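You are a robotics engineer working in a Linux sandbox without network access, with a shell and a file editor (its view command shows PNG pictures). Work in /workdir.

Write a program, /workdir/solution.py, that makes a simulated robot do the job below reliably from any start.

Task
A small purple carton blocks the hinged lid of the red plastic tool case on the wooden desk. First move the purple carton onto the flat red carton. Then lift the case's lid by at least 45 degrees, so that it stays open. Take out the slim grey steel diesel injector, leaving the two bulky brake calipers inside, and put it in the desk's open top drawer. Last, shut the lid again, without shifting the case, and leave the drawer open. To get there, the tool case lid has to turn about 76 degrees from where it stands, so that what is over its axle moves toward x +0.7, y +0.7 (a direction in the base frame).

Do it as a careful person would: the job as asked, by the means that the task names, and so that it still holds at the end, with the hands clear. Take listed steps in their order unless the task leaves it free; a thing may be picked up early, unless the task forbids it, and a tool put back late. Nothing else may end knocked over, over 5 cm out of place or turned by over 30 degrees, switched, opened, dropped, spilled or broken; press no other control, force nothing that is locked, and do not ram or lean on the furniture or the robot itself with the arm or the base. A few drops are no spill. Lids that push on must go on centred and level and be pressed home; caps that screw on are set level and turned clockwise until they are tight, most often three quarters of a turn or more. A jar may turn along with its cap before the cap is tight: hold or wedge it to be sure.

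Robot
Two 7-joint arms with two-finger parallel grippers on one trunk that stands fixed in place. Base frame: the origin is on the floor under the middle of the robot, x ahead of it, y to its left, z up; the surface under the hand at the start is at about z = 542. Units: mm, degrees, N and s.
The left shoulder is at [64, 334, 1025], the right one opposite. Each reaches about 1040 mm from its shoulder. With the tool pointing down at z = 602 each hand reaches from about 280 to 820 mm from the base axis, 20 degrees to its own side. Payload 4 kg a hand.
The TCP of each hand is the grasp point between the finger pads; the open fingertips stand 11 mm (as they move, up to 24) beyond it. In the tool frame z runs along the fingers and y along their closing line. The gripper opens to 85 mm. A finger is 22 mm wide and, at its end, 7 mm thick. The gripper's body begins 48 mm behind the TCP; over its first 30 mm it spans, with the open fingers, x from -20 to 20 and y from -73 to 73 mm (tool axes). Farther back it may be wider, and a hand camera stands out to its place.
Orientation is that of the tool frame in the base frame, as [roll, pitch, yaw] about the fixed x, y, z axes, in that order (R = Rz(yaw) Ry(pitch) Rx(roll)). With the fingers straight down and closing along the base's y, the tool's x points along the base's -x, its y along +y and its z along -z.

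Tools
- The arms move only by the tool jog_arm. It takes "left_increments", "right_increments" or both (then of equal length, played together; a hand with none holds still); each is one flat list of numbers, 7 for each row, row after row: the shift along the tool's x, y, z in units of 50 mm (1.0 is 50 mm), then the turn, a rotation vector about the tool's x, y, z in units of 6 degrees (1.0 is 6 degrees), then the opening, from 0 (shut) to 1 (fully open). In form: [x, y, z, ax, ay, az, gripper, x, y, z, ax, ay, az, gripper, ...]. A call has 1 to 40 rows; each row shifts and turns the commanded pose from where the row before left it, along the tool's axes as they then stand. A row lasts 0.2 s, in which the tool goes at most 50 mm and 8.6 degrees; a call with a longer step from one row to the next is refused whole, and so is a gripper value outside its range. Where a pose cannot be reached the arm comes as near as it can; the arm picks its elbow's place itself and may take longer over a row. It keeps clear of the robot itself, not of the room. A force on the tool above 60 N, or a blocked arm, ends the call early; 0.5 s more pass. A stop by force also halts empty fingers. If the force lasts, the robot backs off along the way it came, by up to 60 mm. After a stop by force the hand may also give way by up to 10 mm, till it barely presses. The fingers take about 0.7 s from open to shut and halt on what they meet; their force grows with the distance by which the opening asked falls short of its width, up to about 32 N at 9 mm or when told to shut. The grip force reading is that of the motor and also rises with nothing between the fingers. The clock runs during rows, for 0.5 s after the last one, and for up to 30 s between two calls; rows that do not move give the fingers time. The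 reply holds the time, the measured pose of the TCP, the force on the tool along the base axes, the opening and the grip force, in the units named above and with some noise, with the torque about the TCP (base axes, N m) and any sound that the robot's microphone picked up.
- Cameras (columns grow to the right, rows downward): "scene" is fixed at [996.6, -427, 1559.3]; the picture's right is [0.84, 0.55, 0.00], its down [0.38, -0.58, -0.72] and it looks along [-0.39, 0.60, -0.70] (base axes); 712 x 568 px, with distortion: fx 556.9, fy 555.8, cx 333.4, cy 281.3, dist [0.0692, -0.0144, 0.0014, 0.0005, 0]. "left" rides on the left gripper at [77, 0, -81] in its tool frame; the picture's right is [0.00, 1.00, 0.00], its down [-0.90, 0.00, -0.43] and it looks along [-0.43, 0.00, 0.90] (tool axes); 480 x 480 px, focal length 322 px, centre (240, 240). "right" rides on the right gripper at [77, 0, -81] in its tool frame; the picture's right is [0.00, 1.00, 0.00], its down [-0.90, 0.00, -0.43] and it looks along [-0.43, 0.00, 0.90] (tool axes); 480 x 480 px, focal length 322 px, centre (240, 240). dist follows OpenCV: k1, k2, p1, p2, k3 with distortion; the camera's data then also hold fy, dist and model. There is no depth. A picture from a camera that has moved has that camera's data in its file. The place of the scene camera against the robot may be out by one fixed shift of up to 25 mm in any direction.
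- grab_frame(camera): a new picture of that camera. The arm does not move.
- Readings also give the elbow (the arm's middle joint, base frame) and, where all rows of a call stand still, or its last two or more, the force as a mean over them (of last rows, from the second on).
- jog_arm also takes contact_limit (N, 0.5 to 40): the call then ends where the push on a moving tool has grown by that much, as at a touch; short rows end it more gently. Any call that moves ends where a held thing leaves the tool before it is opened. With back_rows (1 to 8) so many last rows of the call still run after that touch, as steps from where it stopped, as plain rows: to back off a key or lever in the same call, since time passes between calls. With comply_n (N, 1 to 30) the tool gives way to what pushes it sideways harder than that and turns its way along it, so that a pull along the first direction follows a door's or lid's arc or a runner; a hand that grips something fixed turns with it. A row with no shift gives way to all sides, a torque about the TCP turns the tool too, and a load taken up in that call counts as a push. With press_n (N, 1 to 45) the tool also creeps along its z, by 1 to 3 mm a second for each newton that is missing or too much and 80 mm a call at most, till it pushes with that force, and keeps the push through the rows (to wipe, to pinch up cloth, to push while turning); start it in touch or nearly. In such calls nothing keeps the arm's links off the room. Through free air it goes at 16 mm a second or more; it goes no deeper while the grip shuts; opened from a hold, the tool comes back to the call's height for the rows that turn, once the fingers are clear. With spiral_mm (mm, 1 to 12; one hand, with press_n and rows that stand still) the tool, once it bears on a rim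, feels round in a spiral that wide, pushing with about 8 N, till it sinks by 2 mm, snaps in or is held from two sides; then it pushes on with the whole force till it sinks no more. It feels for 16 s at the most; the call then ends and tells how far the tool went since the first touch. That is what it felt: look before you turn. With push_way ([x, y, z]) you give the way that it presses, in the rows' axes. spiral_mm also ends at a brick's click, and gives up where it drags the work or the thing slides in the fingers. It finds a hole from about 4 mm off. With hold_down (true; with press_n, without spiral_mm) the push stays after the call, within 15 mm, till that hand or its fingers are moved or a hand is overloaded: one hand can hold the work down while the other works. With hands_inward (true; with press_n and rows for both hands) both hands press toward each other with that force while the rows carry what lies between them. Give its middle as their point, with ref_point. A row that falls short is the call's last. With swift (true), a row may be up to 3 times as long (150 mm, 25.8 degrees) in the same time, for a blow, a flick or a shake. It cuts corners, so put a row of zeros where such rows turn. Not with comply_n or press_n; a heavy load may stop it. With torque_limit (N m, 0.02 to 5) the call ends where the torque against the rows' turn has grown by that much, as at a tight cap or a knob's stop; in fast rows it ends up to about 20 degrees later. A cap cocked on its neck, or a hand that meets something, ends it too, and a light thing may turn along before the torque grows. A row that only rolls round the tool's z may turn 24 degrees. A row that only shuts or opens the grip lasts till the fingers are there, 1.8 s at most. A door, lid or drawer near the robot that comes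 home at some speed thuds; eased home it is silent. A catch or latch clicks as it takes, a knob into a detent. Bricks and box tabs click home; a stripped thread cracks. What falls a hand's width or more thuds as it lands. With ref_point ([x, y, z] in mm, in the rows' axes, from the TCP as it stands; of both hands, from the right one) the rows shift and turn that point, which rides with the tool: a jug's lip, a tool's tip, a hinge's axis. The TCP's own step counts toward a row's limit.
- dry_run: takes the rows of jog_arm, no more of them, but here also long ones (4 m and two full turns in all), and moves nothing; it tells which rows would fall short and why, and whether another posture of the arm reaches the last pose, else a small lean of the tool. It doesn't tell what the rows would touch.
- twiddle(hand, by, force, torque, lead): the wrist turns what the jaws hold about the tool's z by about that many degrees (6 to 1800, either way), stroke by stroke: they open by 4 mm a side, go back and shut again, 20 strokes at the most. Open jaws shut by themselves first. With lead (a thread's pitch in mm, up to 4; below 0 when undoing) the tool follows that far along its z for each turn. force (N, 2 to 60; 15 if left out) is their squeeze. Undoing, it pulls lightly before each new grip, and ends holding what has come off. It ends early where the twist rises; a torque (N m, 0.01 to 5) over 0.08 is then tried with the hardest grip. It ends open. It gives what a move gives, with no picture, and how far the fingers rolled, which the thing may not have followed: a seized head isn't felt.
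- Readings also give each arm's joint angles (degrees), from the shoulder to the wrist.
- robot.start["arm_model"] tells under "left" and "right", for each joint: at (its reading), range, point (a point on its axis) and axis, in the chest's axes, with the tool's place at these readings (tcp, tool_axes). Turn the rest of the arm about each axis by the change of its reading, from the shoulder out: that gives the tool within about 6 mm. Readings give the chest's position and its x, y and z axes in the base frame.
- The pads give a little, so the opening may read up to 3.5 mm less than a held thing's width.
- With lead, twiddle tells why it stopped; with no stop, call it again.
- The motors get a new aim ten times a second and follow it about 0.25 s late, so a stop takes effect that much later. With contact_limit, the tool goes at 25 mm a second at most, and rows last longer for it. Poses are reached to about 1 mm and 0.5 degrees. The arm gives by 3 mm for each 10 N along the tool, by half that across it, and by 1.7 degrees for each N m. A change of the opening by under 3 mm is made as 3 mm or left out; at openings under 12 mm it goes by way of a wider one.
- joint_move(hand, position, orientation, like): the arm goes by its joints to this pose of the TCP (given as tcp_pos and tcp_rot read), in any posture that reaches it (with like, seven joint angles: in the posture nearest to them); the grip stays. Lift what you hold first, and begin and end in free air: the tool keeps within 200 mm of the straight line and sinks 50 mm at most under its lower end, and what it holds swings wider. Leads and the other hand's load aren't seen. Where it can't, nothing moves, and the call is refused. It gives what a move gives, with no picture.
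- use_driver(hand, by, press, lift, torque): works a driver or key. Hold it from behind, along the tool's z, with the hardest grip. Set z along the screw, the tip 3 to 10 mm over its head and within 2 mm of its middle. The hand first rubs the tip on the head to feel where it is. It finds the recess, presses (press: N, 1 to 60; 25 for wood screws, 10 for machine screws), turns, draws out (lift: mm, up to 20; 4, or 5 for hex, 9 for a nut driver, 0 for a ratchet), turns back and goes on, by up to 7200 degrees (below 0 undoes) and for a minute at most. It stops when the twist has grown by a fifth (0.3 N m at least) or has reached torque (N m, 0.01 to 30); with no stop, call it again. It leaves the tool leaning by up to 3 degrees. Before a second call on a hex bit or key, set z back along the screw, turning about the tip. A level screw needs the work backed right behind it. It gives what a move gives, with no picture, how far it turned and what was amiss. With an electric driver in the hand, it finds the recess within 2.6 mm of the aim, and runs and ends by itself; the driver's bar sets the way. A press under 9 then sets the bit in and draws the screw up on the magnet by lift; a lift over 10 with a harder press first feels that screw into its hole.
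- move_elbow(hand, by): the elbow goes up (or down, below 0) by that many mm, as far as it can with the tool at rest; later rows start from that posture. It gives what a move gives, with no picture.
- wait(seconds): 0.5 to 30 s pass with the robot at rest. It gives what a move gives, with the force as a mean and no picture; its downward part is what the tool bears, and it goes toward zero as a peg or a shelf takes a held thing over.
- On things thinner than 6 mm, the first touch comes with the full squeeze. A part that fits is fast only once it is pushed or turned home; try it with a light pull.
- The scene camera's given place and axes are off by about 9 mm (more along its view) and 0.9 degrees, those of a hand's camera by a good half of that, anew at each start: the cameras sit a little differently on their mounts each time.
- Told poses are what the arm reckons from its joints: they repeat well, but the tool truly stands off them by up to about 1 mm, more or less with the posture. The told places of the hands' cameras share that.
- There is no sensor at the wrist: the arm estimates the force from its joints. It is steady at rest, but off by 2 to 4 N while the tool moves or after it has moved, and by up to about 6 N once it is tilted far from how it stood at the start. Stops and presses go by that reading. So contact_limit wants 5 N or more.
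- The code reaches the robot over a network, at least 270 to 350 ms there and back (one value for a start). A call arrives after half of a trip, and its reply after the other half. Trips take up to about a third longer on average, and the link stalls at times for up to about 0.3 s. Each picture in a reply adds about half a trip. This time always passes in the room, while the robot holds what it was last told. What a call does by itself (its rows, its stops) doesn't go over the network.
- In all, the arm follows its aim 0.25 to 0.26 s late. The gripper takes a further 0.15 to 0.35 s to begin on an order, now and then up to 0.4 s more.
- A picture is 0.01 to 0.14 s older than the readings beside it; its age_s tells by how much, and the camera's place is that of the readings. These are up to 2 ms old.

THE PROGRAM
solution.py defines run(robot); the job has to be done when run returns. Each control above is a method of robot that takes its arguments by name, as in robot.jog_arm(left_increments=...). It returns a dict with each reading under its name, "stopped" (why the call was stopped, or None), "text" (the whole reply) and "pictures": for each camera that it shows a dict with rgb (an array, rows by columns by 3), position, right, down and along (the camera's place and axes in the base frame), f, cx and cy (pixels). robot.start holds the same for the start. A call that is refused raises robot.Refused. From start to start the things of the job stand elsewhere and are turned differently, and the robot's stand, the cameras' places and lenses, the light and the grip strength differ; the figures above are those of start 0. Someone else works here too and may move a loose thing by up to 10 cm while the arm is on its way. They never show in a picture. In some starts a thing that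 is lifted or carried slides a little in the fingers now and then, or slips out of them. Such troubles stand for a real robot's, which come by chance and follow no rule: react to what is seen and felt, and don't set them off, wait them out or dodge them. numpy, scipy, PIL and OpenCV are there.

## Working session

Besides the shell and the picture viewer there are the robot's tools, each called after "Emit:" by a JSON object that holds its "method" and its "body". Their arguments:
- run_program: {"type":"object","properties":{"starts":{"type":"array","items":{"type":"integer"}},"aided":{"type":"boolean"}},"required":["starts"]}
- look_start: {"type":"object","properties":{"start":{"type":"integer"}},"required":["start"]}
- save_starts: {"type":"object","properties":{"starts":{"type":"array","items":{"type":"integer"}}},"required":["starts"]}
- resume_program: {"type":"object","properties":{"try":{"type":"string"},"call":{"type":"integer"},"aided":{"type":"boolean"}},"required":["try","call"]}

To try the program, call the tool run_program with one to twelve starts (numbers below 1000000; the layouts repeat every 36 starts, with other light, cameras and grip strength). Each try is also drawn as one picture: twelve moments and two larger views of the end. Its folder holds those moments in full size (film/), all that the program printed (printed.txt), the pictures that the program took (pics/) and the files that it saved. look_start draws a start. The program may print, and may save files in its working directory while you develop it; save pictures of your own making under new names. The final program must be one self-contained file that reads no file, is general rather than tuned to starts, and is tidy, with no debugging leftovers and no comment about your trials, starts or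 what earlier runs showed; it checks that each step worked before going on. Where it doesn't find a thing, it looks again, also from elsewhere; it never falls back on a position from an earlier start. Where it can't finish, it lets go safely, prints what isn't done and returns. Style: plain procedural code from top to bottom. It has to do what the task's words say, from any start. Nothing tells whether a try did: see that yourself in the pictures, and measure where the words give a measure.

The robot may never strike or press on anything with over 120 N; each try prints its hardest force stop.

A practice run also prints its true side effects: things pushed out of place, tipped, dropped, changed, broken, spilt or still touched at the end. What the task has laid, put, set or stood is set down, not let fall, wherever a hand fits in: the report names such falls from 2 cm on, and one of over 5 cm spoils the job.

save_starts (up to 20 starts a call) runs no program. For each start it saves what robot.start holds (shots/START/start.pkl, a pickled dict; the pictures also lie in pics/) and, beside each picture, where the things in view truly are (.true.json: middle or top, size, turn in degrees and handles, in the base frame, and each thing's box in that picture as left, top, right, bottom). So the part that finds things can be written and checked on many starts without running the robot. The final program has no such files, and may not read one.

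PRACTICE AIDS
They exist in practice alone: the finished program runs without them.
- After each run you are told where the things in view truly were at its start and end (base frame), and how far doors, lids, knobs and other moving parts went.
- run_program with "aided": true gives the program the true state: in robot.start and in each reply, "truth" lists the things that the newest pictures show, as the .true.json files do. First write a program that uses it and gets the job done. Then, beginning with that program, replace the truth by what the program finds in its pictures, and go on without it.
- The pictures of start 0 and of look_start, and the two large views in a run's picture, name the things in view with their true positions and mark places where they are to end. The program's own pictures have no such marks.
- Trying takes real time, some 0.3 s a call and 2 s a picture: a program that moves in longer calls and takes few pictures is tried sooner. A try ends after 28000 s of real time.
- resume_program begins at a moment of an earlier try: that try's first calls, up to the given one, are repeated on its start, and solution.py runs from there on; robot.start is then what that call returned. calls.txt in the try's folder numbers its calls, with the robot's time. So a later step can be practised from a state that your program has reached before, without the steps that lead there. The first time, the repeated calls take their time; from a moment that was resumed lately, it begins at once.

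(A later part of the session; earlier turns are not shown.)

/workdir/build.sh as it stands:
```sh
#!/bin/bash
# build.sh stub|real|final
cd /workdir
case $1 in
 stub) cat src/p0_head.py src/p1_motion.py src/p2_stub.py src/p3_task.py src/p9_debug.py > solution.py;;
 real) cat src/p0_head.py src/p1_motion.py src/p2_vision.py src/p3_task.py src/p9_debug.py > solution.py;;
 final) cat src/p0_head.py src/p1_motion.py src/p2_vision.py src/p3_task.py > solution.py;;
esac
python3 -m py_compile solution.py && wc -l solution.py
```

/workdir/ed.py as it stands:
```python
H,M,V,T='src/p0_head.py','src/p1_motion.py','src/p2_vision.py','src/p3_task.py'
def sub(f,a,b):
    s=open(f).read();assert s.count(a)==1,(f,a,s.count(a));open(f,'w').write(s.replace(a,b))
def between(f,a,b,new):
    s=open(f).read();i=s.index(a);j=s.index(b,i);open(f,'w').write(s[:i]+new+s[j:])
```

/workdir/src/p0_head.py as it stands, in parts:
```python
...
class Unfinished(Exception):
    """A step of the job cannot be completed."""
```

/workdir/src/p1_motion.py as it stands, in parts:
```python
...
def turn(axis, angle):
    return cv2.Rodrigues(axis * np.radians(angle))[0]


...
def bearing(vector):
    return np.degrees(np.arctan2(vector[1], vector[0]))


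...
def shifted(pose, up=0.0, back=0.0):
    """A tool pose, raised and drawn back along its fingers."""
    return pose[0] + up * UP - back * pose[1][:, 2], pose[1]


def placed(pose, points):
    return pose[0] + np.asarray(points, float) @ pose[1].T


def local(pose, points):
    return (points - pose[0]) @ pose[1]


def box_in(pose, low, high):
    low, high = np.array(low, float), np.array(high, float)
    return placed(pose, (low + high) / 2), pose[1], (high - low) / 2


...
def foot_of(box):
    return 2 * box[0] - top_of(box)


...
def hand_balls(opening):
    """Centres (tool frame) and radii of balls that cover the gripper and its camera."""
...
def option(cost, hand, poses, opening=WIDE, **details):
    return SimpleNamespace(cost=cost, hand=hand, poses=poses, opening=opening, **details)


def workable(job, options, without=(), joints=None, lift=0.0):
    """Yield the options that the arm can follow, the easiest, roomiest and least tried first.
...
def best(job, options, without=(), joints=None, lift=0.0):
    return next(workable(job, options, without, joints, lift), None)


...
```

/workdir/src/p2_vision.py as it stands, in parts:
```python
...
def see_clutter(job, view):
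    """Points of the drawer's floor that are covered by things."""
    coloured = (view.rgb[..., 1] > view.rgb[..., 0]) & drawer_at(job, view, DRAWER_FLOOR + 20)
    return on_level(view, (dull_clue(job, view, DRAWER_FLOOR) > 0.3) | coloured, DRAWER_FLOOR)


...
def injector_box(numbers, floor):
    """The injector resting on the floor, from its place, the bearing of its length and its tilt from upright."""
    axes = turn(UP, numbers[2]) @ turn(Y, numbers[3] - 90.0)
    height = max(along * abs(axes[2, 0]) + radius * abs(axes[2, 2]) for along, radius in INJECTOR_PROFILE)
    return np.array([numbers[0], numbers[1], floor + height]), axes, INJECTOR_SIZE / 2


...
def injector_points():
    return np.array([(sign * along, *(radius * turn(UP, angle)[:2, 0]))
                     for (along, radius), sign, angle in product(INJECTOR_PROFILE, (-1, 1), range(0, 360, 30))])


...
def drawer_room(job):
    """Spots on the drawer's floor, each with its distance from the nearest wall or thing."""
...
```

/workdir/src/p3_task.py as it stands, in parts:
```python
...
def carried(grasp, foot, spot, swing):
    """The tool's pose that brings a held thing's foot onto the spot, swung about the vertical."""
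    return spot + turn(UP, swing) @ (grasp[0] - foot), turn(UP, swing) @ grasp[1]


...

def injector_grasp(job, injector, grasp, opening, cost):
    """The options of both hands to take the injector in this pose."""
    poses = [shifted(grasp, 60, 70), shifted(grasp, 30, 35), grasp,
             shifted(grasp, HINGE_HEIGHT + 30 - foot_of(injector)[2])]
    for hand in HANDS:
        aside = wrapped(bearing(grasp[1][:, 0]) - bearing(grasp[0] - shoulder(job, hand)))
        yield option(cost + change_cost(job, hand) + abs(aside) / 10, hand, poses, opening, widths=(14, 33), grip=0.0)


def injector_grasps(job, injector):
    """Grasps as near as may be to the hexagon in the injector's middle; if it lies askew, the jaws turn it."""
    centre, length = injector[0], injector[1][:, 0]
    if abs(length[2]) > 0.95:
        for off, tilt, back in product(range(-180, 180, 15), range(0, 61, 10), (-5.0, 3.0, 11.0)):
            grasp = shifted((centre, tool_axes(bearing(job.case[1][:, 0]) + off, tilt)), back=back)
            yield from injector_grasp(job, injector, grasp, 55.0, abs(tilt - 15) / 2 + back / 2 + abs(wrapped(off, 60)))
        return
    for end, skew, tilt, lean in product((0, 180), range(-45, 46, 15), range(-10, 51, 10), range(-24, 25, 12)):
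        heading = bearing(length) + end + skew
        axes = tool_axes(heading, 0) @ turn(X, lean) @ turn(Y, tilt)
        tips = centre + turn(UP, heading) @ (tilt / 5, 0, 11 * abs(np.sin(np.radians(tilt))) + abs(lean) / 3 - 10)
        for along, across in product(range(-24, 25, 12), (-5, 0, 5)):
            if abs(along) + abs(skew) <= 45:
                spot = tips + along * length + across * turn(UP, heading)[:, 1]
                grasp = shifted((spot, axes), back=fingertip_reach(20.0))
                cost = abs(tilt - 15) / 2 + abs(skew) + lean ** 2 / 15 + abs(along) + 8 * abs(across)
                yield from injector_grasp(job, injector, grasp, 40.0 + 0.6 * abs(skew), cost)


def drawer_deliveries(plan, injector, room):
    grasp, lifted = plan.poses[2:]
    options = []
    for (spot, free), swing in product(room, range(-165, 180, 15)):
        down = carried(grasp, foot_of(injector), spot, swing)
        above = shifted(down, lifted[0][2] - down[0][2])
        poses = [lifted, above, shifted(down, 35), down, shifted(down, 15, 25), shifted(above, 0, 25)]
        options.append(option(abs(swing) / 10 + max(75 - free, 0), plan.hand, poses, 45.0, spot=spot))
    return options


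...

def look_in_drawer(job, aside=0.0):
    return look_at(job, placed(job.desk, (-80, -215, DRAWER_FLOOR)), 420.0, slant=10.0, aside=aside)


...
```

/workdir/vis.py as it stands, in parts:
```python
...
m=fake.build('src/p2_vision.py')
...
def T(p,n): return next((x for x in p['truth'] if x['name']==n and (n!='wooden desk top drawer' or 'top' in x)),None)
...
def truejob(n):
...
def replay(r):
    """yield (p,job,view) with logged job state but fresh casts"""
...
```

View /tmp/m.png

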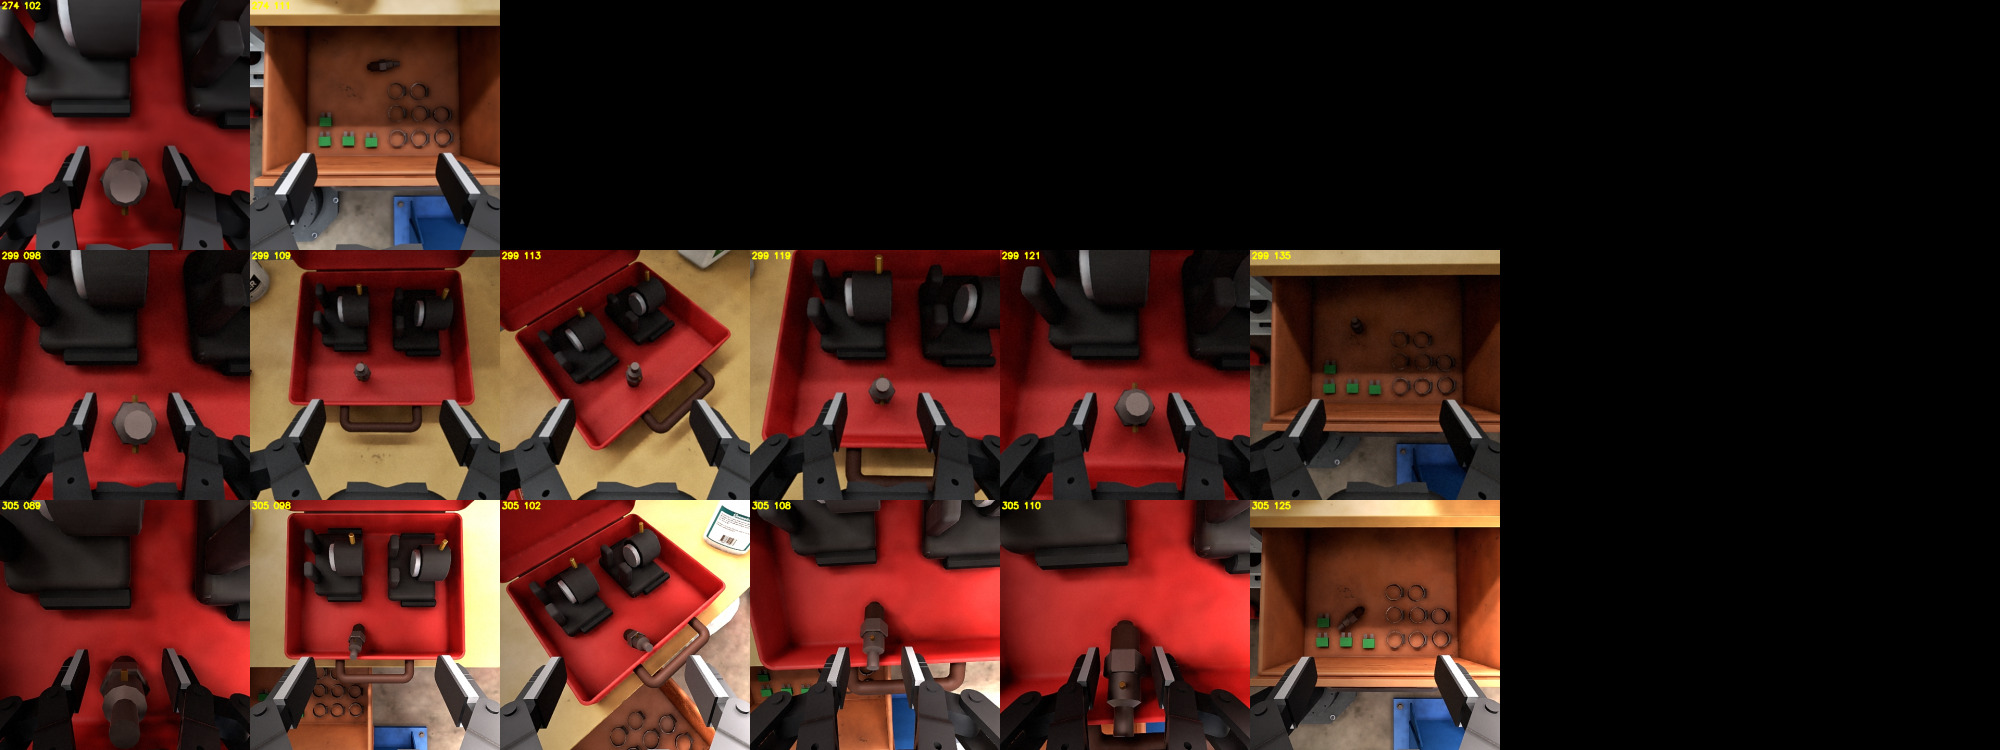

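```bash
cd /workdir && sed -n 70,112p runs/031_start299/calls.txt | tr '\n' ';'; echo; sed -n 66,100p runs/031_start305/calls.txt | tr '\n' ';'
```

```text
70 177.7 s joint_move;71 180.6 s joint_move;72 182.4 s jog_arm;73 184.2 s jog_arm;74 184.5 s grab_frame;75 188.4 s jog_arm;76 188.7 s grab_frame;77 190.8 s jog_arm;78 192.6 s jog_arm;79 195.8 s jog_arm;80 197.9 s jog_arm;81 199.6 s jog_arm;82 201.5 s jog_arm;83 203.2 s joint_move;84 205.2 s jog_arm;85 205.5 s grab_frame;86 210.4 s joint_move;87 214.3 s joint_move;88 214.6 s grab_frame;89 219.7 s joint_move;90 223.6 s joint_move;91 225.4 s jog_arm;92 227.1 s jog_arm;93 227.4 s grab_frame;94 231.3 s jog_arm;95 231.6 s grab_frame;96 233.7 s jog_arm;97 236.1 s jog_arm;98 239.9 s jog_arm;99 243.1 s jog_arm;100 249.0 s jog_arm;101 250.6 s jog_arm;102 252.2 s jog_arm;103 256.3 s jog_arm;104 259.9 s joint_move;105 263.1 s joint_move;106 265.0 s jog_arm;107 265.3 s grab_frame;108 269.4 s joint_move;109 272.8 s joint_move;110 276.2 s joint_move;111 276.6 s grab_frame;112 280.6 s joint_move;
66 154.2 s grab_frame;67 158.1 s jog_arm;68 158.5 s grab_frame;69 160.6 s jog_arm;70 162.5 s jog_arm;71 164.4 s jog_arm;72 166.2 s jog_arm;73 167.7 s joint_move;74 169.6 s jog_arm;75 169.9 s grab_frame;76 173.6 s joint_move;77 176.7 s joint_move;78 177.0 s grab_frame;79 182.7 s joint_move;80 186.2 s joint_move;81 188.1 s jog_arm;82 189.7 s jog_arm;83 190.1 s grab_frame;84 194.0 s jog_arm;85 194.4 s grab_frame;86 196.3 s jog_arm;87 198.8 s jog_arm;88 201.9 s jog_arm;89 204.9 s jog_arm;90 211.4 s jog_arm;91 212.9 s jog_arm;92 214.6 s jog_arm;93 218.8 s jog_arm;94 221.6 s joint_move;95 224.2 s joint_move;96 226.1 s jog_arm;97 226.4 s grab_frame;98 230.6 s joint_move;99 234.1 s joint_move;100 237.6 s joint_move;
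```

```bash
cd /workdir && cp -r src src_v1 && export OMP_NUM_THREADS=1 && python3 - <<'E'
from ed import *
sub(T,'''def injector_grasp(job,''','''def upright(injector):
    return abs(injector[1][2, 0]) > 0.95


def injector_grasp(job,''')
sub(T,'    if abs(length[2]) > 0.95:\n','    if upright(injector):\n')
between(T,'def drawer_deliveries','def look_in_drawer','''def drawer_deliveries(plan, injector, room, tip):
    """Ways to set the lifted injector on a free spot, tipped toward level by this angle."""
    (grasp, lifted), (centre, axes, half) = plan.poses[2:], injector
    flatten = turn(axes[:, 1], tip * np.sign(axes[2, 0] * axes[2, 2]))
    tipped = centre + flatten @ (grasp[0] - centre), flatten @ grasp[1]
    options = []
    for (spot, free), swing in product(room, range(-165, 180, 15)):
        down = carried(tipped, foot_of((centre, flatten @ axes, half)), spot, swing)
        above = shifted(down, lifted[0][2] - down[0][2])
        poses = [lifted, above, shifted(down, 35), down, shifted(down, 15, 25), shifted(above, 0, 25)]
        options.append(option(abs(swing) / 10 + max(75 - free, 0), plan.hand, poses, 45.0))
    return options


def plan_injector(job, injector, room):
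    """A grasp and a way into the drawer. A leaning injector is laid as flat as the hand can, lest it topple."""
    slope = 0.0 if upright(injector) else np.degrees(np.arcsin(abs(injector[1][2, 0])))
    for plan in islice(workable(job, injector_grasps(job, injector)), 40):
        for tip in np.arange(0.0, slope + 1.0, 12.0)[::-1]:
            way = best(job, drawer_deliveries(plan, injector, room, tip), (), plan.last)
            if way:
                return plan, way
    raise Unfinished("the injector is out of reach")


''')
E
cat > t_tip.py <<'E'
from vis import *
pics,get=replay('026_start108');p=[p for p in pics if 'look_in_drawer' in p['tag']][0];j0,v=get(p);C=m.local(j0.desk,m.see_clutter(j0,v))
dd=m.drawer_deliveries;last={}
def d2(plan,inj,room,tip): last['tip']=tip;return dd(plan,inj,room,tip)
m.drawer_deliveries=d2
for n in range(0,36,2):
    job=truejob(n);job.lid=76.;job.clutter=m.placed(job.desk,C)
    job.calipers=[m.box_in((m.placed(job.case,(*c,-54)),job.case[1]),*q) for c in((-75,68),(-85,-73)) for q in m.CALIPER_PARTS]
    room=m.drawer_room(job);out=[]
    for yaw,tilt in((180,40),(160,50),(0,-40)):
        c=m.placed(job.case,(-215,20,0));inj=m.injector_box((c[0],c[1],m.bearing(job.case[1][:,0])+yaw,tilt),m.CASE_FLOOR)
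        t=time.process_time()
        try:
            plan,way=m.plan_injector(job,inj,room);g,d=plan.poses[2],way.poses[3]
            A=d[1]@g[1].T@inj[1];cc=m.placed(d,m.local(g,inj[0]));pts=m.placed((cc,A),m.injector_points())
            out.append('%s tip %d slope %d low %.0f free %.0f %.0fs'%(plan.hand[0],last['tip'],np.degrees(np.arcsin(abs(A[2,0]))),pts[:,2].min()-542,np.sort(np.linalg.norm(job.clutter[:,:2]-cc[:2],axis=1))[19],time.process_time()-t))
        except m.Unfinished: out.append('none')
    print(n,' | '.join(out),flush=True)
E
python3 t_tip.py
```

```text
0 r tip 36 slope 13 low 5 free 57 4s | l tip 24 slope 16 low 5 free 86 2s | r tip 36 slope 14 low 5 free 57 4s
2 r tip 48 slope 1 low 1 free 52 3s | r tip 36 slope 4 low 2 free 78 1s | r tip 48 slope 2 low 1 free 52 3s
4 r tip 48 slope 1 low 1 free 52 3s | r tip 36 slope 3 low 2 free 78 1s | r tip 48 slope 2 low 1 free 52 3s
6 r tip 48 slope 1 low 1 free 52 3s | r tip 36 slope 3 low 2 free 90 2s | r tip 48 slope 2 low 1 free 52 3s
8 r tip 48 slope 1 low 1 free 52 3s | r tip 36 slope 4 low 2 free 52 3s | r tip 48 slope 2 low 1 free 52 3s
10 r tip 48 slope 1 low 1 free 52 3s | r tip 36 slope 3 low 2 free 90 2s | r tip 48 slope 2 low 1 free 52 3s
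12 r tip 48 slope 1 low 1 free 52 3s | l tip 36 slope 4 low 2 free 96 2s | r tip 48 slope 2 low 1 free 52 3s
14 r tip 24 slope 26 low 6 free 76 5s | r tip 24 slope 16 low 5 free 86 3s | r tip 24 slope 26 low 6 free 76 5s
16 r tip 36 slope 13 low 5 free 57 4s | r tip 36 slope 3 low 2 free 52 3s | r tip 36 slope 14 low 5 free 57 4s
18 r tip 36 slope 13 low 5 free 57 3s | r tip 24 slope 16 low 5 free 86 3s | r tip 36 slope 14 low 5 free 57 4s
20 r tip 48 slope 1 low 1 free 52 3s | r tip 36 slope 4 low 2 free 78 1s | r tip 48 slope 2 low 1 free 52 3s
22 r tip 12 slope 37 low 5 free 107 3s | r tip 24 slope 16 low 5 free 52 2s | r tip 12 slope 37 low 5 free 107 3s
24 r tip 24 slope 25 low 6 free 96 4s | l tip 24 slope 16 low 5 free 86 2s | r tip 24 slope 26 low 6 free 96 4s
26 r tip 36 slope 13 low 5 free 57 4s | r tip 36 slope 3 low 2 free 52 3s | r tip 36 slope 14 low 5 free 57 4s
28 l tip 24 slope 26 low 6 free 107 3s | l tip 12 slope 28 low 6 free 86 3s | l tip 24 slope 26 low 6 free 107 3s
30 r tip 36 slope 13 low 5 free 57 4s | l tip 24 slope 16 low 5 free 86 2s | r tip 36 slope 14 low 5 free 57 4s
32 r tip 36 slope 13 low 5 free 57 4s | r tip 36 slope 3 low 2 free 52 3s | r tip 36 slope 14 low 5 free 57 4s
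34 r tip 48 slope 1 low 1 free 52 3s | l tip 36 slope 3 low 2 free 90 2s | r tip 48 slope 2 low 1 free 52 3s
```

```bash
cd /workdir && export OMP_NUM_THREADS=1 && python3 - <<'E'
from ed import *
sub(T,'np.arange(0.0, slope + 1.0, 12.0)[::-1]','np.arange(0.0, max(slope - 15.0, 1.0), 12.0)[::-1]')
sub(T,'A leaning injector is laid as flat as the hand can, lest it topple.','A leaning injector is brought nearly level, lest it topple.')
sub('t_tip.py',"out.append('%s tip","B,Rr=m.hand_balls(45.);hh=(m.placed(d,B)[:,2]-Rr-542);out.append('T%d h %.0f/%.0f'%(np.degrees(np.arccos(-d[1][2,2])),hh.min(),hh[B[:,2]<-20].min()));out.append('%s tip")
sub('t_tip.py',"((180,40),(160,50),(0,-40))","((180,40),(160,50),(180,30))")
sub('t_tip.py',"range(0,36,2)","range(1,36,3)")
E
python3 t_tip.py; python3 fake.py $(seq 0 35) 2>&1 | grep -c "The job is done"; ./build.sh real
```

```text
1 T44 h 20/42 | r tip 24 slope 26 low 6 free 96 1s | T45 h 13/33 | l tip 24 slope 16 low 5 free 86 1s | T56 h 18/33 | r tip 36 slope 23 low 6 free 96 1s
4 T34 h 19/46 | r tip 24 slope 25 low 6 free 90 1s | T24 h 10/41 | r tip 24 slope 15 low 5 free 82 1s | T46 h 17/38 | r tip 36 slope 23 low 6 free 96 1s
7 T52 h 35/52 | r tip 12 slope 37 low 5 free 107 2s | T49 h 12/29 | l tip 24 slope 16 low 5 free 69 1s | T52 h 49/66 | r tip 12 slope 47 low 4 free 107 2s
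10 T34 h 19/46 | r tip 24 slope 25 low 6 free 82 2s | T14 h 15/50 | r tip 24 slope 15 low 5 free 82 2s | T46 h 17/38 | r tip 36 slope 23 low 6 free 86 2s
13 T34 h 19/46 | r tip 24 slope 25 low 6 free 90 1s | T35 h 12/38 | r tip 24 slope 16 low 5 free 82 1s | T46 h 17/38 | r tip 36 slope 23 low 6 free 96 1s
16 T44 h 20/42 | r tip 24 slope 26 low 6 free 96 1s | T45 h 13/33 | r tip 24 slope 16 low 5 free 86 1s | T56 h 18/33 | r tip 36 slope 23 low 6 free 96 1s
19 T54 h 21/36 | r tip 24 slope 25 low 6 free 96 1s | T55 h 14/28 | r tip 24 slope 16 low 5 free 90 2s | T54 h 26/41 | r tip 24 slope 35 low 5 free 96 3s
22 T52 h 35/52 | r tip 12 slope 37 low 5 free 107 2s | T55 h 14/28 | r tip 24 slope 16 low 5 free 52 1s | T52 h 49/66 | r tip 12 slope 47 low 4 free 107 2s
25 T34 h 19/46 | r tip 24 slope 25 low 6 free 90 1s | T35 h 12/38 | l tip 24 slope 16 low 5 free 82 1s | T56 h 18/33 | r tip 36 slope 23 low 6 free 96 1s
28 T46 h 20/40 | l tip 24 slope 26 low 6 free 107 1s | T43 h 21/42 | l tip 12 slope 28 low 6 free 86 2s | T52 h 40/56 | l tip 12 slope 47 low 4 free 76 2s
31 T34 h 19/46 | r tip 24 slope 25 low 6 free 82 2s | T14 h 15/50 | r tip 24 slope 15 low 5 free 82 1s | T46 h 17/38 | r tip 36 slope 23 low 6 free 86 2s
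34 T34 h 19/46 | r tip 24 slope 25 low 6 free 90 1s | T26 h 11/41 | l tip 24 slope 15 low 5 free 82 1s | T46 h 17/38 | r tip 36 slope 23 low 6 free 96 1s
36
1491 solution.py
```

Emit:
{"method": "run_program", "body": {"starts": [219,305,299], "aided": true}}

```text
start 219: the program ran to its end; ended at 308 s after 119 calls; force stops 0; side effects: none; picture: runs/032_start219/film.png
truly, at the start (base frame, mm): box of stem seals middle [885.0, 22.0, 864.0], turned 15.0 degrees; box of piston rings middle [611.0, 106.0, 757.0], turned -149.0 degrees; tool case lid middle [875.0, -15.0, 830.0], turned to -0.0 degrees (shut 0.0, open 105.0); wooden desk top drawer top [531.0, 45.0, 542.0], turned -45.0 degrees; brake caliper middle [356.0, 454.0, 957.0], turned -45.0 degrees; can of copper grease middle [240.0, 549.0, 1249.0], turned -44.0 degrees
truly, at the end (base frame, mm): box of stem seals middle [612.0, 107.0, 800.0], turned 17.0 degrees; box of piston rings middle [611.0, 106.0, 757.0], turned -149.0 degrees; tool case lid middle [875.0, -15.0, 830.0], turned to -0.0 degrees (shut 0.0, open 105.0); diesel injector middle [459.0, 45.0, 582.0], turned 0.0 degrees; wooden desk top drawer top [531.0, 45.0, 542.0], turned -45.0 degrees; can of copper grease middle [240.0, 549.0, 1249.0], turned -44.0 degrees; can of copper grease middle [176.0, 612.0, 1249.0], turned -43.0 degrees
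truly, parts that move: tool case lid turns from 0 (shut) to 105 (open) degrees: -0 at the start, -0 to 78.5 on the way, -0 at the end; second spray bottle trigger turns from 0 (shut) to 20 (open) degrees: -0 at the start, -0 to -0 on the way, -0 at the end; wooden desk top drawer slides from 0 (shut) to 332 (open) mm: 260 at the start, 260 to 260 on the way, 260 at the end; spray bottle trigger turns from 0 (shut) to 20 (open) degrees: -0 at the start, -0 to -0 on the way, -0 at the end

start 305: the program ran to its end; ended at 371 s after 151 calls; force stops 0; side effects: none; picture: runs/032_start305/film.png
truly, at the start (base frame, mm): box of stem seals middle [892.0, -41.0, 864.0], turned 47.0 degrees; box of piston rings middle [503.0, 218.0, 757.0], turned -41.0 degrees; tool case lid middle [791.0, 13.0, 830.0], turned to -0.0 degrees (shut 0.0, open 105.0); wooden desk top drawer top [531.0, 45.0, 542.0], turned -45.0 degrees; brake caliper middle [356.0, 454.0, 957.0], turned -45.0 degrees; can of copper grease middle [240.0, 549.0, 1249.0], turned -44.0 degrees
truly, at the end (base frame, mm): box of stem seals middle [503.0, 222.0, 800.0], turned 43.0 degrees; box of piston rings middle [502.0, 219.0, 757.0], turned -41.0 degrees; tool case lid middle [791.0, 13.0, 830.0], turned to -0.0 degrees (shut 0.0, open 105.0); diesel injector middle [446.0, 28.0, 582.0], turned 15.0 degrees; wooden desk top drawer top [531.0, 45.0, 542.0], turned -45.0 degrees; can of copper grease middle [240.0, 549.0, 1249.0], turned -44.0 degrees
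truly, parts that move: tool case lid turns from 0 (shut) to 105 (open) degrees: -0 at the start, -0 to 77.8 on the way, -0 at the end; second spray bottle trigger turns from 0 (shut) to 20 (open) degrees: -0 at the start, -0 to -0 on the way, -0 at the end; wooden desk top drawer slides from 0 (shut) to 332 (open) mm: 260 at the start, 260 to 260 on the way, 260 at the end; spray bottle trigger turns from 0 (shut) to 20 (open) degrees: -0 at the start, -0 to -0 on the way, -0 at the end

start 299: the program ran to its end; ended at 326 s after 125 calls; force stops 0; side effects: none; picture: runs/032_start299/film.png
truly, at the start (base frame, mm): box of stem seals middle [774.0, 113.0, 864.0], turned 91.0 degrees; box of piston rings middle [603.0, 275.0, 757.0], turned -144.0 degrees; tool case lid middle [894.0, 116.0, 830.0], turned to -0.0 degrees (shut 0.0, open 105.0); wooden desk top drawer top [531.0, 45.0, 542.0], turned -45.0 degrees; brake caliper middle [356.0, 454.0, 957.0], turned -45.0 degrees; can of copper grease middle [240.0, 549.0, 1249.0], turned -44.0 degrees
truly, at the end (base frame, mm): box of stem seals middle [608.0, 280.0, 800.0], turned 81.0 degrees; box of piston rings middle [603.0, 276.0, 757.0], turned -144.0 degrees; tool case lid middle [894.0, 116.0, 830.0], turned to -0.0 degrees (shut 0.0, open 105.0); diesel injector middle [460.0, 51.0, 582.0], turned 15.0 degrees; wooden desk top drawer top [531.0, 45.0, 542.0], turned -45.0 degrees; can of copper grease middle [240.0, 549.0, 1249.0], turned -44.0 degrees; can of copper grease middle [176.0, 612.0, 1249.0], turned -43.0 degrees
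truly, parts that move: tool case lid turns from 0 (shut) to 105 (open) degrees: -0 at the start, -0 to 77.5 on the way, -0 at the end; second spray bottle trigger turns from 0 (shut) to 20 (open) degrees: -0 at the start, -0 to -0 on the way, -0 at the end; wooden desk top drawer slides from 0 (shut) to 332 (open) mm: 260 at the start, 260 to 260 on the way, 260 at the end; wooden desk bottom drawer slides from 0 (shut) to 332 (open) mm: 0 at the start, 0 to 0 on the way, 0 at the end
```

```bash
cd /workdir && grep -E "move_carton|V see_purple" runs/032_start305/printed.txt | cut -c1-230 | sed -n 8,62p; grep -n "pic.*move_injector" runs/032_start305/printed.txt | head -3;  grep -n "pic.*move_injector" runs/032_start219/printed.txt | head -3
```

```text
V see_purple [893. -41. 864.] off [0.7 0.  0. ] desk [ 177. -549.  864.] yaw 47 true 47.0 tilt 0 half [40. 25. 25.]
19 t45 joi r move_carton:1104>pick:1002>begin:408 [838 -99 961] F [-1.5  2.1  2. ] o 85.3 0.1 dq 2.7 
20 t46 jog r move_carton:1104>pick:1003 [862 -74 917] F [-1.7  1.9  0. ] o 85.3 0.1 err 1.6 dq 0.4 
21 pic right move_carton:1104>pick:1004>check:997
V see_purple [874.  29. 864.] off [0.8 0.8 0. ] desk [ 214. -488.  864.] yaw 47 true 47.0 tilt 0 half [40. 25. 25.]
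22 t49 jog r move_carton:1104>pick:1014 [ 837 -101  960] F [-0.7  2.8 -0.6] o 85.3 0.0 err 1.9 dq 0.7 
23 t53 joi r move_carton:1099>locate:942>look_at:431>begin:408 [643  37 910] F [ 0.4  0.5 -0.7] o 85.3 0.0 dq 0.4 
24 t57 joi r move_carton:1099>locate:942>look_at:431>begin:408 [425 138 929] F [-0.6  1.3 -1.2] o 85.3 0.2 dq 4.6 
25 pic right move_carton:1099>locate:942>look_at:432
26 t61 joi r move_carton:1100>locate:942>look_at:431>begin:408 [668  22 962] F [-0.8  1.7  0.7] o 85.3 0.0 dq 0.9 
27 t64 joi r move_carton:1100>locate:942>look_at:431>begin:408 [ 813 -123 1035] F [-1.6  1.9 -0.4] o 85.3 0.1 dq 0.4 
28 pic right move_carton:1100>locate:942>look_at:432
V see_purple [873.  29. 864.] off [-0.   0.6  0. ] desk [ 214. -488.  864.] yaw 48 true 47.0 tilt 0 half [40. 25. 25.]
29 t68 joi r move_carton:1104>pick:1002>begin:408 [819 -31 961] F [-1.4  2.4  1.9] o 85.3 0.1 dq 0.9 
30 t69 jog r move_carton:1104>pick:1003 [843  -6 916] F [-2.4  2.1 -1.1] o 85.3 0.1 err 0.8 dq 0.7 
31 pic right move_carton:1104>pick:1004>check:997
V see_purple [874.  28. 864.] off [1.5 0.3 0. ] desk [ 214. -488.  864.] yaw 47 true 47.0 tilt 0 half [40. 25. 25.]
32 t73 jog r move_carton:1104>pick:1007 [862  14 874] F [-1.4  2.1  1. ] o 85.3 0.0 err 1.2 dq 0.4 
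33 pic right move_carton:1104>pick:1008>check:997
V see_purple [874.  28. 864.] off [ 0.6 -0.4  0. ] desk [ 214. -488.  864.] yaw 47 true 47.0 tilt 0 half [40. 25. 25.]
34 t75 jog r move_carton:1104>pick:1009>set_grip:374 [862  14 874] F [-1.5  2.   1.2] o 49.1 8.4 err 0.6 dq 0.1 
35 t77 jog r move_carton:1104>pick:1011 [860  15 904] F [-1.7  2.1 -0.9] o 49.1 8.6 err 1.0 dq 0.4 
36 t80 jog r move_carton:1105>place_carton:1434>place_carton:1083>carry:1023 [558 173 904] F [-2.3  2.8 -0.2] o 45.5 0.0 err 73.3 dq 9.0 heard: thud STOP stopped in row 15 (right hand): the held thing left the tool; the commanded 
37 t82 jog r move_carton:1105>place_carton:1434>place_carton:1093>set_down:988>set_grip:374 [557 173 904] F [-2.8  2.6 -0.2] o 85.3 0.2 err 0.2 dq 0.2 
38 t84 jog r move_carton:1105>place_carton:1434>place_carton:1094 [531 144 977] F [-0.5  2.3  0.1] o 85.3 0.0 err 0.9 dq 0.3 
39 t89 joi r move_carton:1099>locate:942>look_at:431>begin:408 [445 198 961] F [-0.8  2.3 -0.6] o 85.3 0.0 dq 1.3 
40 t93 joi r move_carton:1099>locate:942>look_at:431>begin:408 [425 138 929] F [-1.5  3.7 -0.7] o 85.3 0.0 dq 3.6 
41 pic right move_carton:1099>locate:942>look_at:432
42 t97 joi r move_carton:1100>locate:942>look_at:431>begin:408 [649  52 967] F [-1.6  3.3  0.2] o 85.3 0.0 dq 0.7 
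43 t100 joi r move_carton:1100>locate:942>look_at:431>begin:408 [ 793  -54 1036] F [-1.5  3.1 -0.5] o 85.3 0.1 dq 0.7 
44 pic right move_carton:1100>locate:942>look_at:432
V see_purple [636. 105. 864.] off [ 42.7 -57.4  99. ] desk [ 115. -193.  765.] yaw 153 true 43.0 tilt 0 half [40. 25. 25.]
45 t104 joi r move_carton:1100>locate:944>look_at:431>begin:408 [ 556   22 1036] F [-0.2  2.  -0.6] o 85.3 0.0 dq 0.6 
46 pic right move_carton:1100>locate:944>look_at:432
V see_purple [593. 162. 765.] off [0.1 0.5 0. ] desk [ 115. -193.  765.] yaw 46 true 43.0 tilt 0 half [40. 25. 25.]
47 t107 joi r move_carton:1104>pick:1002>begin:408 [570 139 885] F [-1.2  1.9  0.1] o 85.3 0.1 dq 0.2 
48 t108 jog r move_carton:1104>pick:1003 [582 150 828] F [-1.7  0.4 -1.4] o 85.3 0.0 err 1.5 dq 0.4 
49 t112 jog r move_carton:1104>pick:1007 [588 157 781] F [-1.7  1.9 -0.3] o 85.3 0.1 err 5.3 dq 0.6 STOP stopped in row 12 (right hand): the force on the tool changed by as much as was asked; the commanded pose now lies on the row
50 t114 jog r move_carton:1104>pick:1014 [569 139 886] F [-1.9  1.9 -2.5] o 85.3 0.1 err 1.9 dq 0.7 
51 t118 joi r move_carton:1099>locate:942>look_at:431>begin:408 [424 138 929] F [-0.7  2.3 -0.4] o 85.3 0.1 dq 2.3 
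52 pic right move_carton:1099>locate:942>look_at:432
53 t122 joi r move_carton:1100>locate:942>look_at:431>begin:408 [513  80 937] F [-2.1  2.4  0. ] o 85.3 0.0 dq 4.3 
54 pic right move_carton:1100>locate:942>look_at:432
V see_purple [594. 162. 765.] off [ 0.7 -0.4  0. ] desk [ 115. -193.  765.] yaw 43 true 43.0 tilt 0 half [40. 25. 25.]
55 t127 joi r move_carton:1104>pick:1002>begin:408 [584 152 890] F [-1.6  0.8  0.5] o 85.3 0.1 dq 1.0 
56 t129 jog r move_carton:1104>pick:1003 [589 157 828] F [-1.3  1.1  0.4] o 85.3 0.0 err 0.9 dq 0.2 
57 pic right move_carton:1104>pick:1004>check:997
V see_purple [594. 162. 765.] off [1.4 0.  0. ] desk [ 115. -193.  765.] yaw 43 true 43.0 tilt 0 half [40. 25. 25.]
58 t133 jog r move_carton:1104>pick:1007 [594 162 776] F [-1.2  0.7  1.5] o 85.3 0.0 err 0.4 dq 0.2 
59 pic right move_carton:1104>pick:1008>check:997
V see_purple [594. 162. 765.] off [ 1.3 -0.1  0. ] desk [ 115. -193.  765.] yaw 43 true 43.0 tilt 0 half [40. 25. 25.]
60 t135 jog r move_carton:1104>pick:1009>set_grip:374 [594 162 776] F [-1.7  0.7  1.7] o 49.7 8.9 err 0.2 dq 0.2 
61 t138 jog r move_carton:1104>pick:1011 [594 162 905] F [-1.3  1.  -1.6] o 49.7 8.5 err 0.9 dq 0.2 
62 t140 jog r move_carton:1105>place_carton:1434>place_carton:1083>carry:1023 [505 220 906] F [ 0.3  0.9 -0.6] o 49.7 8.8 err 1.8 dq 0.4 
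63 pic right move_carton:1105>place_carton:1434>place_carton:1086
112:90 pic right move_injector:1353>look_in_drawer:1325>look_at:432
115:93 pic right move_injector:1355>find_injector:1342>look_for_injector:1330>look_at:432
118:96 pic right move_injector:1355>find_injector:1342>look_for_injector:1334>look_at:432
73:59 pic right move_injector:1353>look_in_drawer:1325>look_at:432
76:62 pic right move_injector:1355>find_injector:1342>look_for_injector:1330>look_at:432
79:65 pic right move_injector:1355>find_injector:1342>look_for_injector:1334>look_at:432
```

```bash
cd /workdir && ls && cat build.sh && cat mkresume.py && wc -l src/*.py && diff -r src src_v1
```

```text
__pycache__
build.sh
colstat.py
dbg1.py
dbg2.py
dbg3.py
dev.py
ed.py
exp
fake.py
final_v1.py
mkresume.py
mont.py
pics
rp.py
runs
shots
show.py
solution.py
src
src_bak1
src_bak2
src_bak3
src_bak4
src_v1
start0
summ.py
t1.py
t2.py
t_all.py
t_cal.py
t_count.py
t_fp.py
t_grasp.py
t_inj.py
t_l3.py
t_l4.py
t_light.py
t_lying.py
t_lying2.py
t_p2.py
t_path.py
t_path2.py
t_survey.py
t_things.py
t_tip.py
t_wb.py
t_x.py
vis.py
#!/bin/bash
# build.sh stub|real|final
cd /workdir
case $1 in
 stub) cat src/p0_head.py src/p1_motion.py src/p2_stub.py src/p3_task.py src/p9_debug.py > solution.py;;
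 real) cat src/p0_head.py src/p1_motion.py src/p2_vision.py src/p3_task.py src/p9_debug.py > solution.py;;
 final) cat src/p0_head.py src/p1_motion.py src/p2_vision.py src/p3_task.py > solution.py;;
esac
python3 -m py_compile solution.py && wc -l solution.py
"""mkresume.py run call first_step : solution.py that goes on from a logged job state"""
import sys,pickle,base64,os
from dev import runlog
os.system('./build.sh real')
st,pics=runlog(sys.argv[1]);j=next(p for p in pics if p['n']>int(sys.argv[2]))['job']
j={k:v for k,v in j.items() if k not in('opening',)};j['laid']=True
import numpy as np
j['arms']={h:{k:np.array(v) for k,v in st['arm_model'][h].items()} for h in('left','right')}
s=open('solution.py').read()
s=s.replace("    setbacks = 0\n","    import pickle,base64;vars(job).update(pickle.loads(base64.b64decode(%r)));job.opening={h:float(round(start[h+'_opening'])) for h in HANDS};steps=steps[%s:]\n    setbacks = 0\n"%(base64.b64encode(pickle.dumps(j)),sys.argv[3]))
s=s.replace('start["arm_model"][hand].items()','{}.items()')
open('solution.py','w').write(s)
   51 src/p0_head.py
  383 src/p1_motion.py
   24 src/p2_stub.py
  450 src/p2_vision.py
  534 src/p3_task.py
   73 src/p9_debug.py
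 1515 total
diff -r src/p3_task.py src_v1/p3_task.py
382,385d381
< def upright(injector):
<     return abs(injector[1][2, 0]) > 0.95
< 
< 
398c394
<     if upright(injector):
---
>     if abs(length[2]) > 0.95:
415,419c411,412
< def drawer_deliveries(plan, injector, room, tip):
<     """Ways to set the lifted injector on a free spot, tipped toward level by this angle."""
<     (grasp, lifted), (centre, axes, half) = plan.poses[2:], injector
<     flatten = turn(axes[:, 1], tip * np.sign(axes[2, 0] * axes[2, 2]))
<     tipped = centre + flatten @ (grasp[0] - centre), flatten @ grasp[1]
---
> def drawer_deliveries(plan, injector, room):
>     grasp, lifted = plan.poses[2:]
422c415
<         down = carried(tipped, foot_of((centre, flatten @ axes, half)), spot, swing)
---
>         down = carried(grasp, foot_of(injector), spot, swing)
425c418
<         options.append(option(abs(swing) / 10 + max(75 - free, 0), plan.hand, poses, 45.0))
---
>         options.append(option(abs(swing) / 10 + max(75 - free, 0), plan.hand, poses, 45.0, spot=spot))
430,431d422
<     """A grasp and a way into the drawer. A leaning injector is brought nearly level, lest it topple."""
<     slope = 0.0 if upright(injector) else np.degrees(np.arcsin(abs(injector[1][2, 0])))
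433,436c424,426
<         for tip in np.arange(0.0, max(slope - 15.0, 1.0), 12.0)[::-1]:
<             way = best(job, drawer_deliveries(plan, injector, room, tip), (), plan.last)
<             if way:
<                 return plan, way
---
>         way = best(job, drawer_deliveries(plan, injector, room), (), plan.last)
>         if way:
>             return plan, way
```

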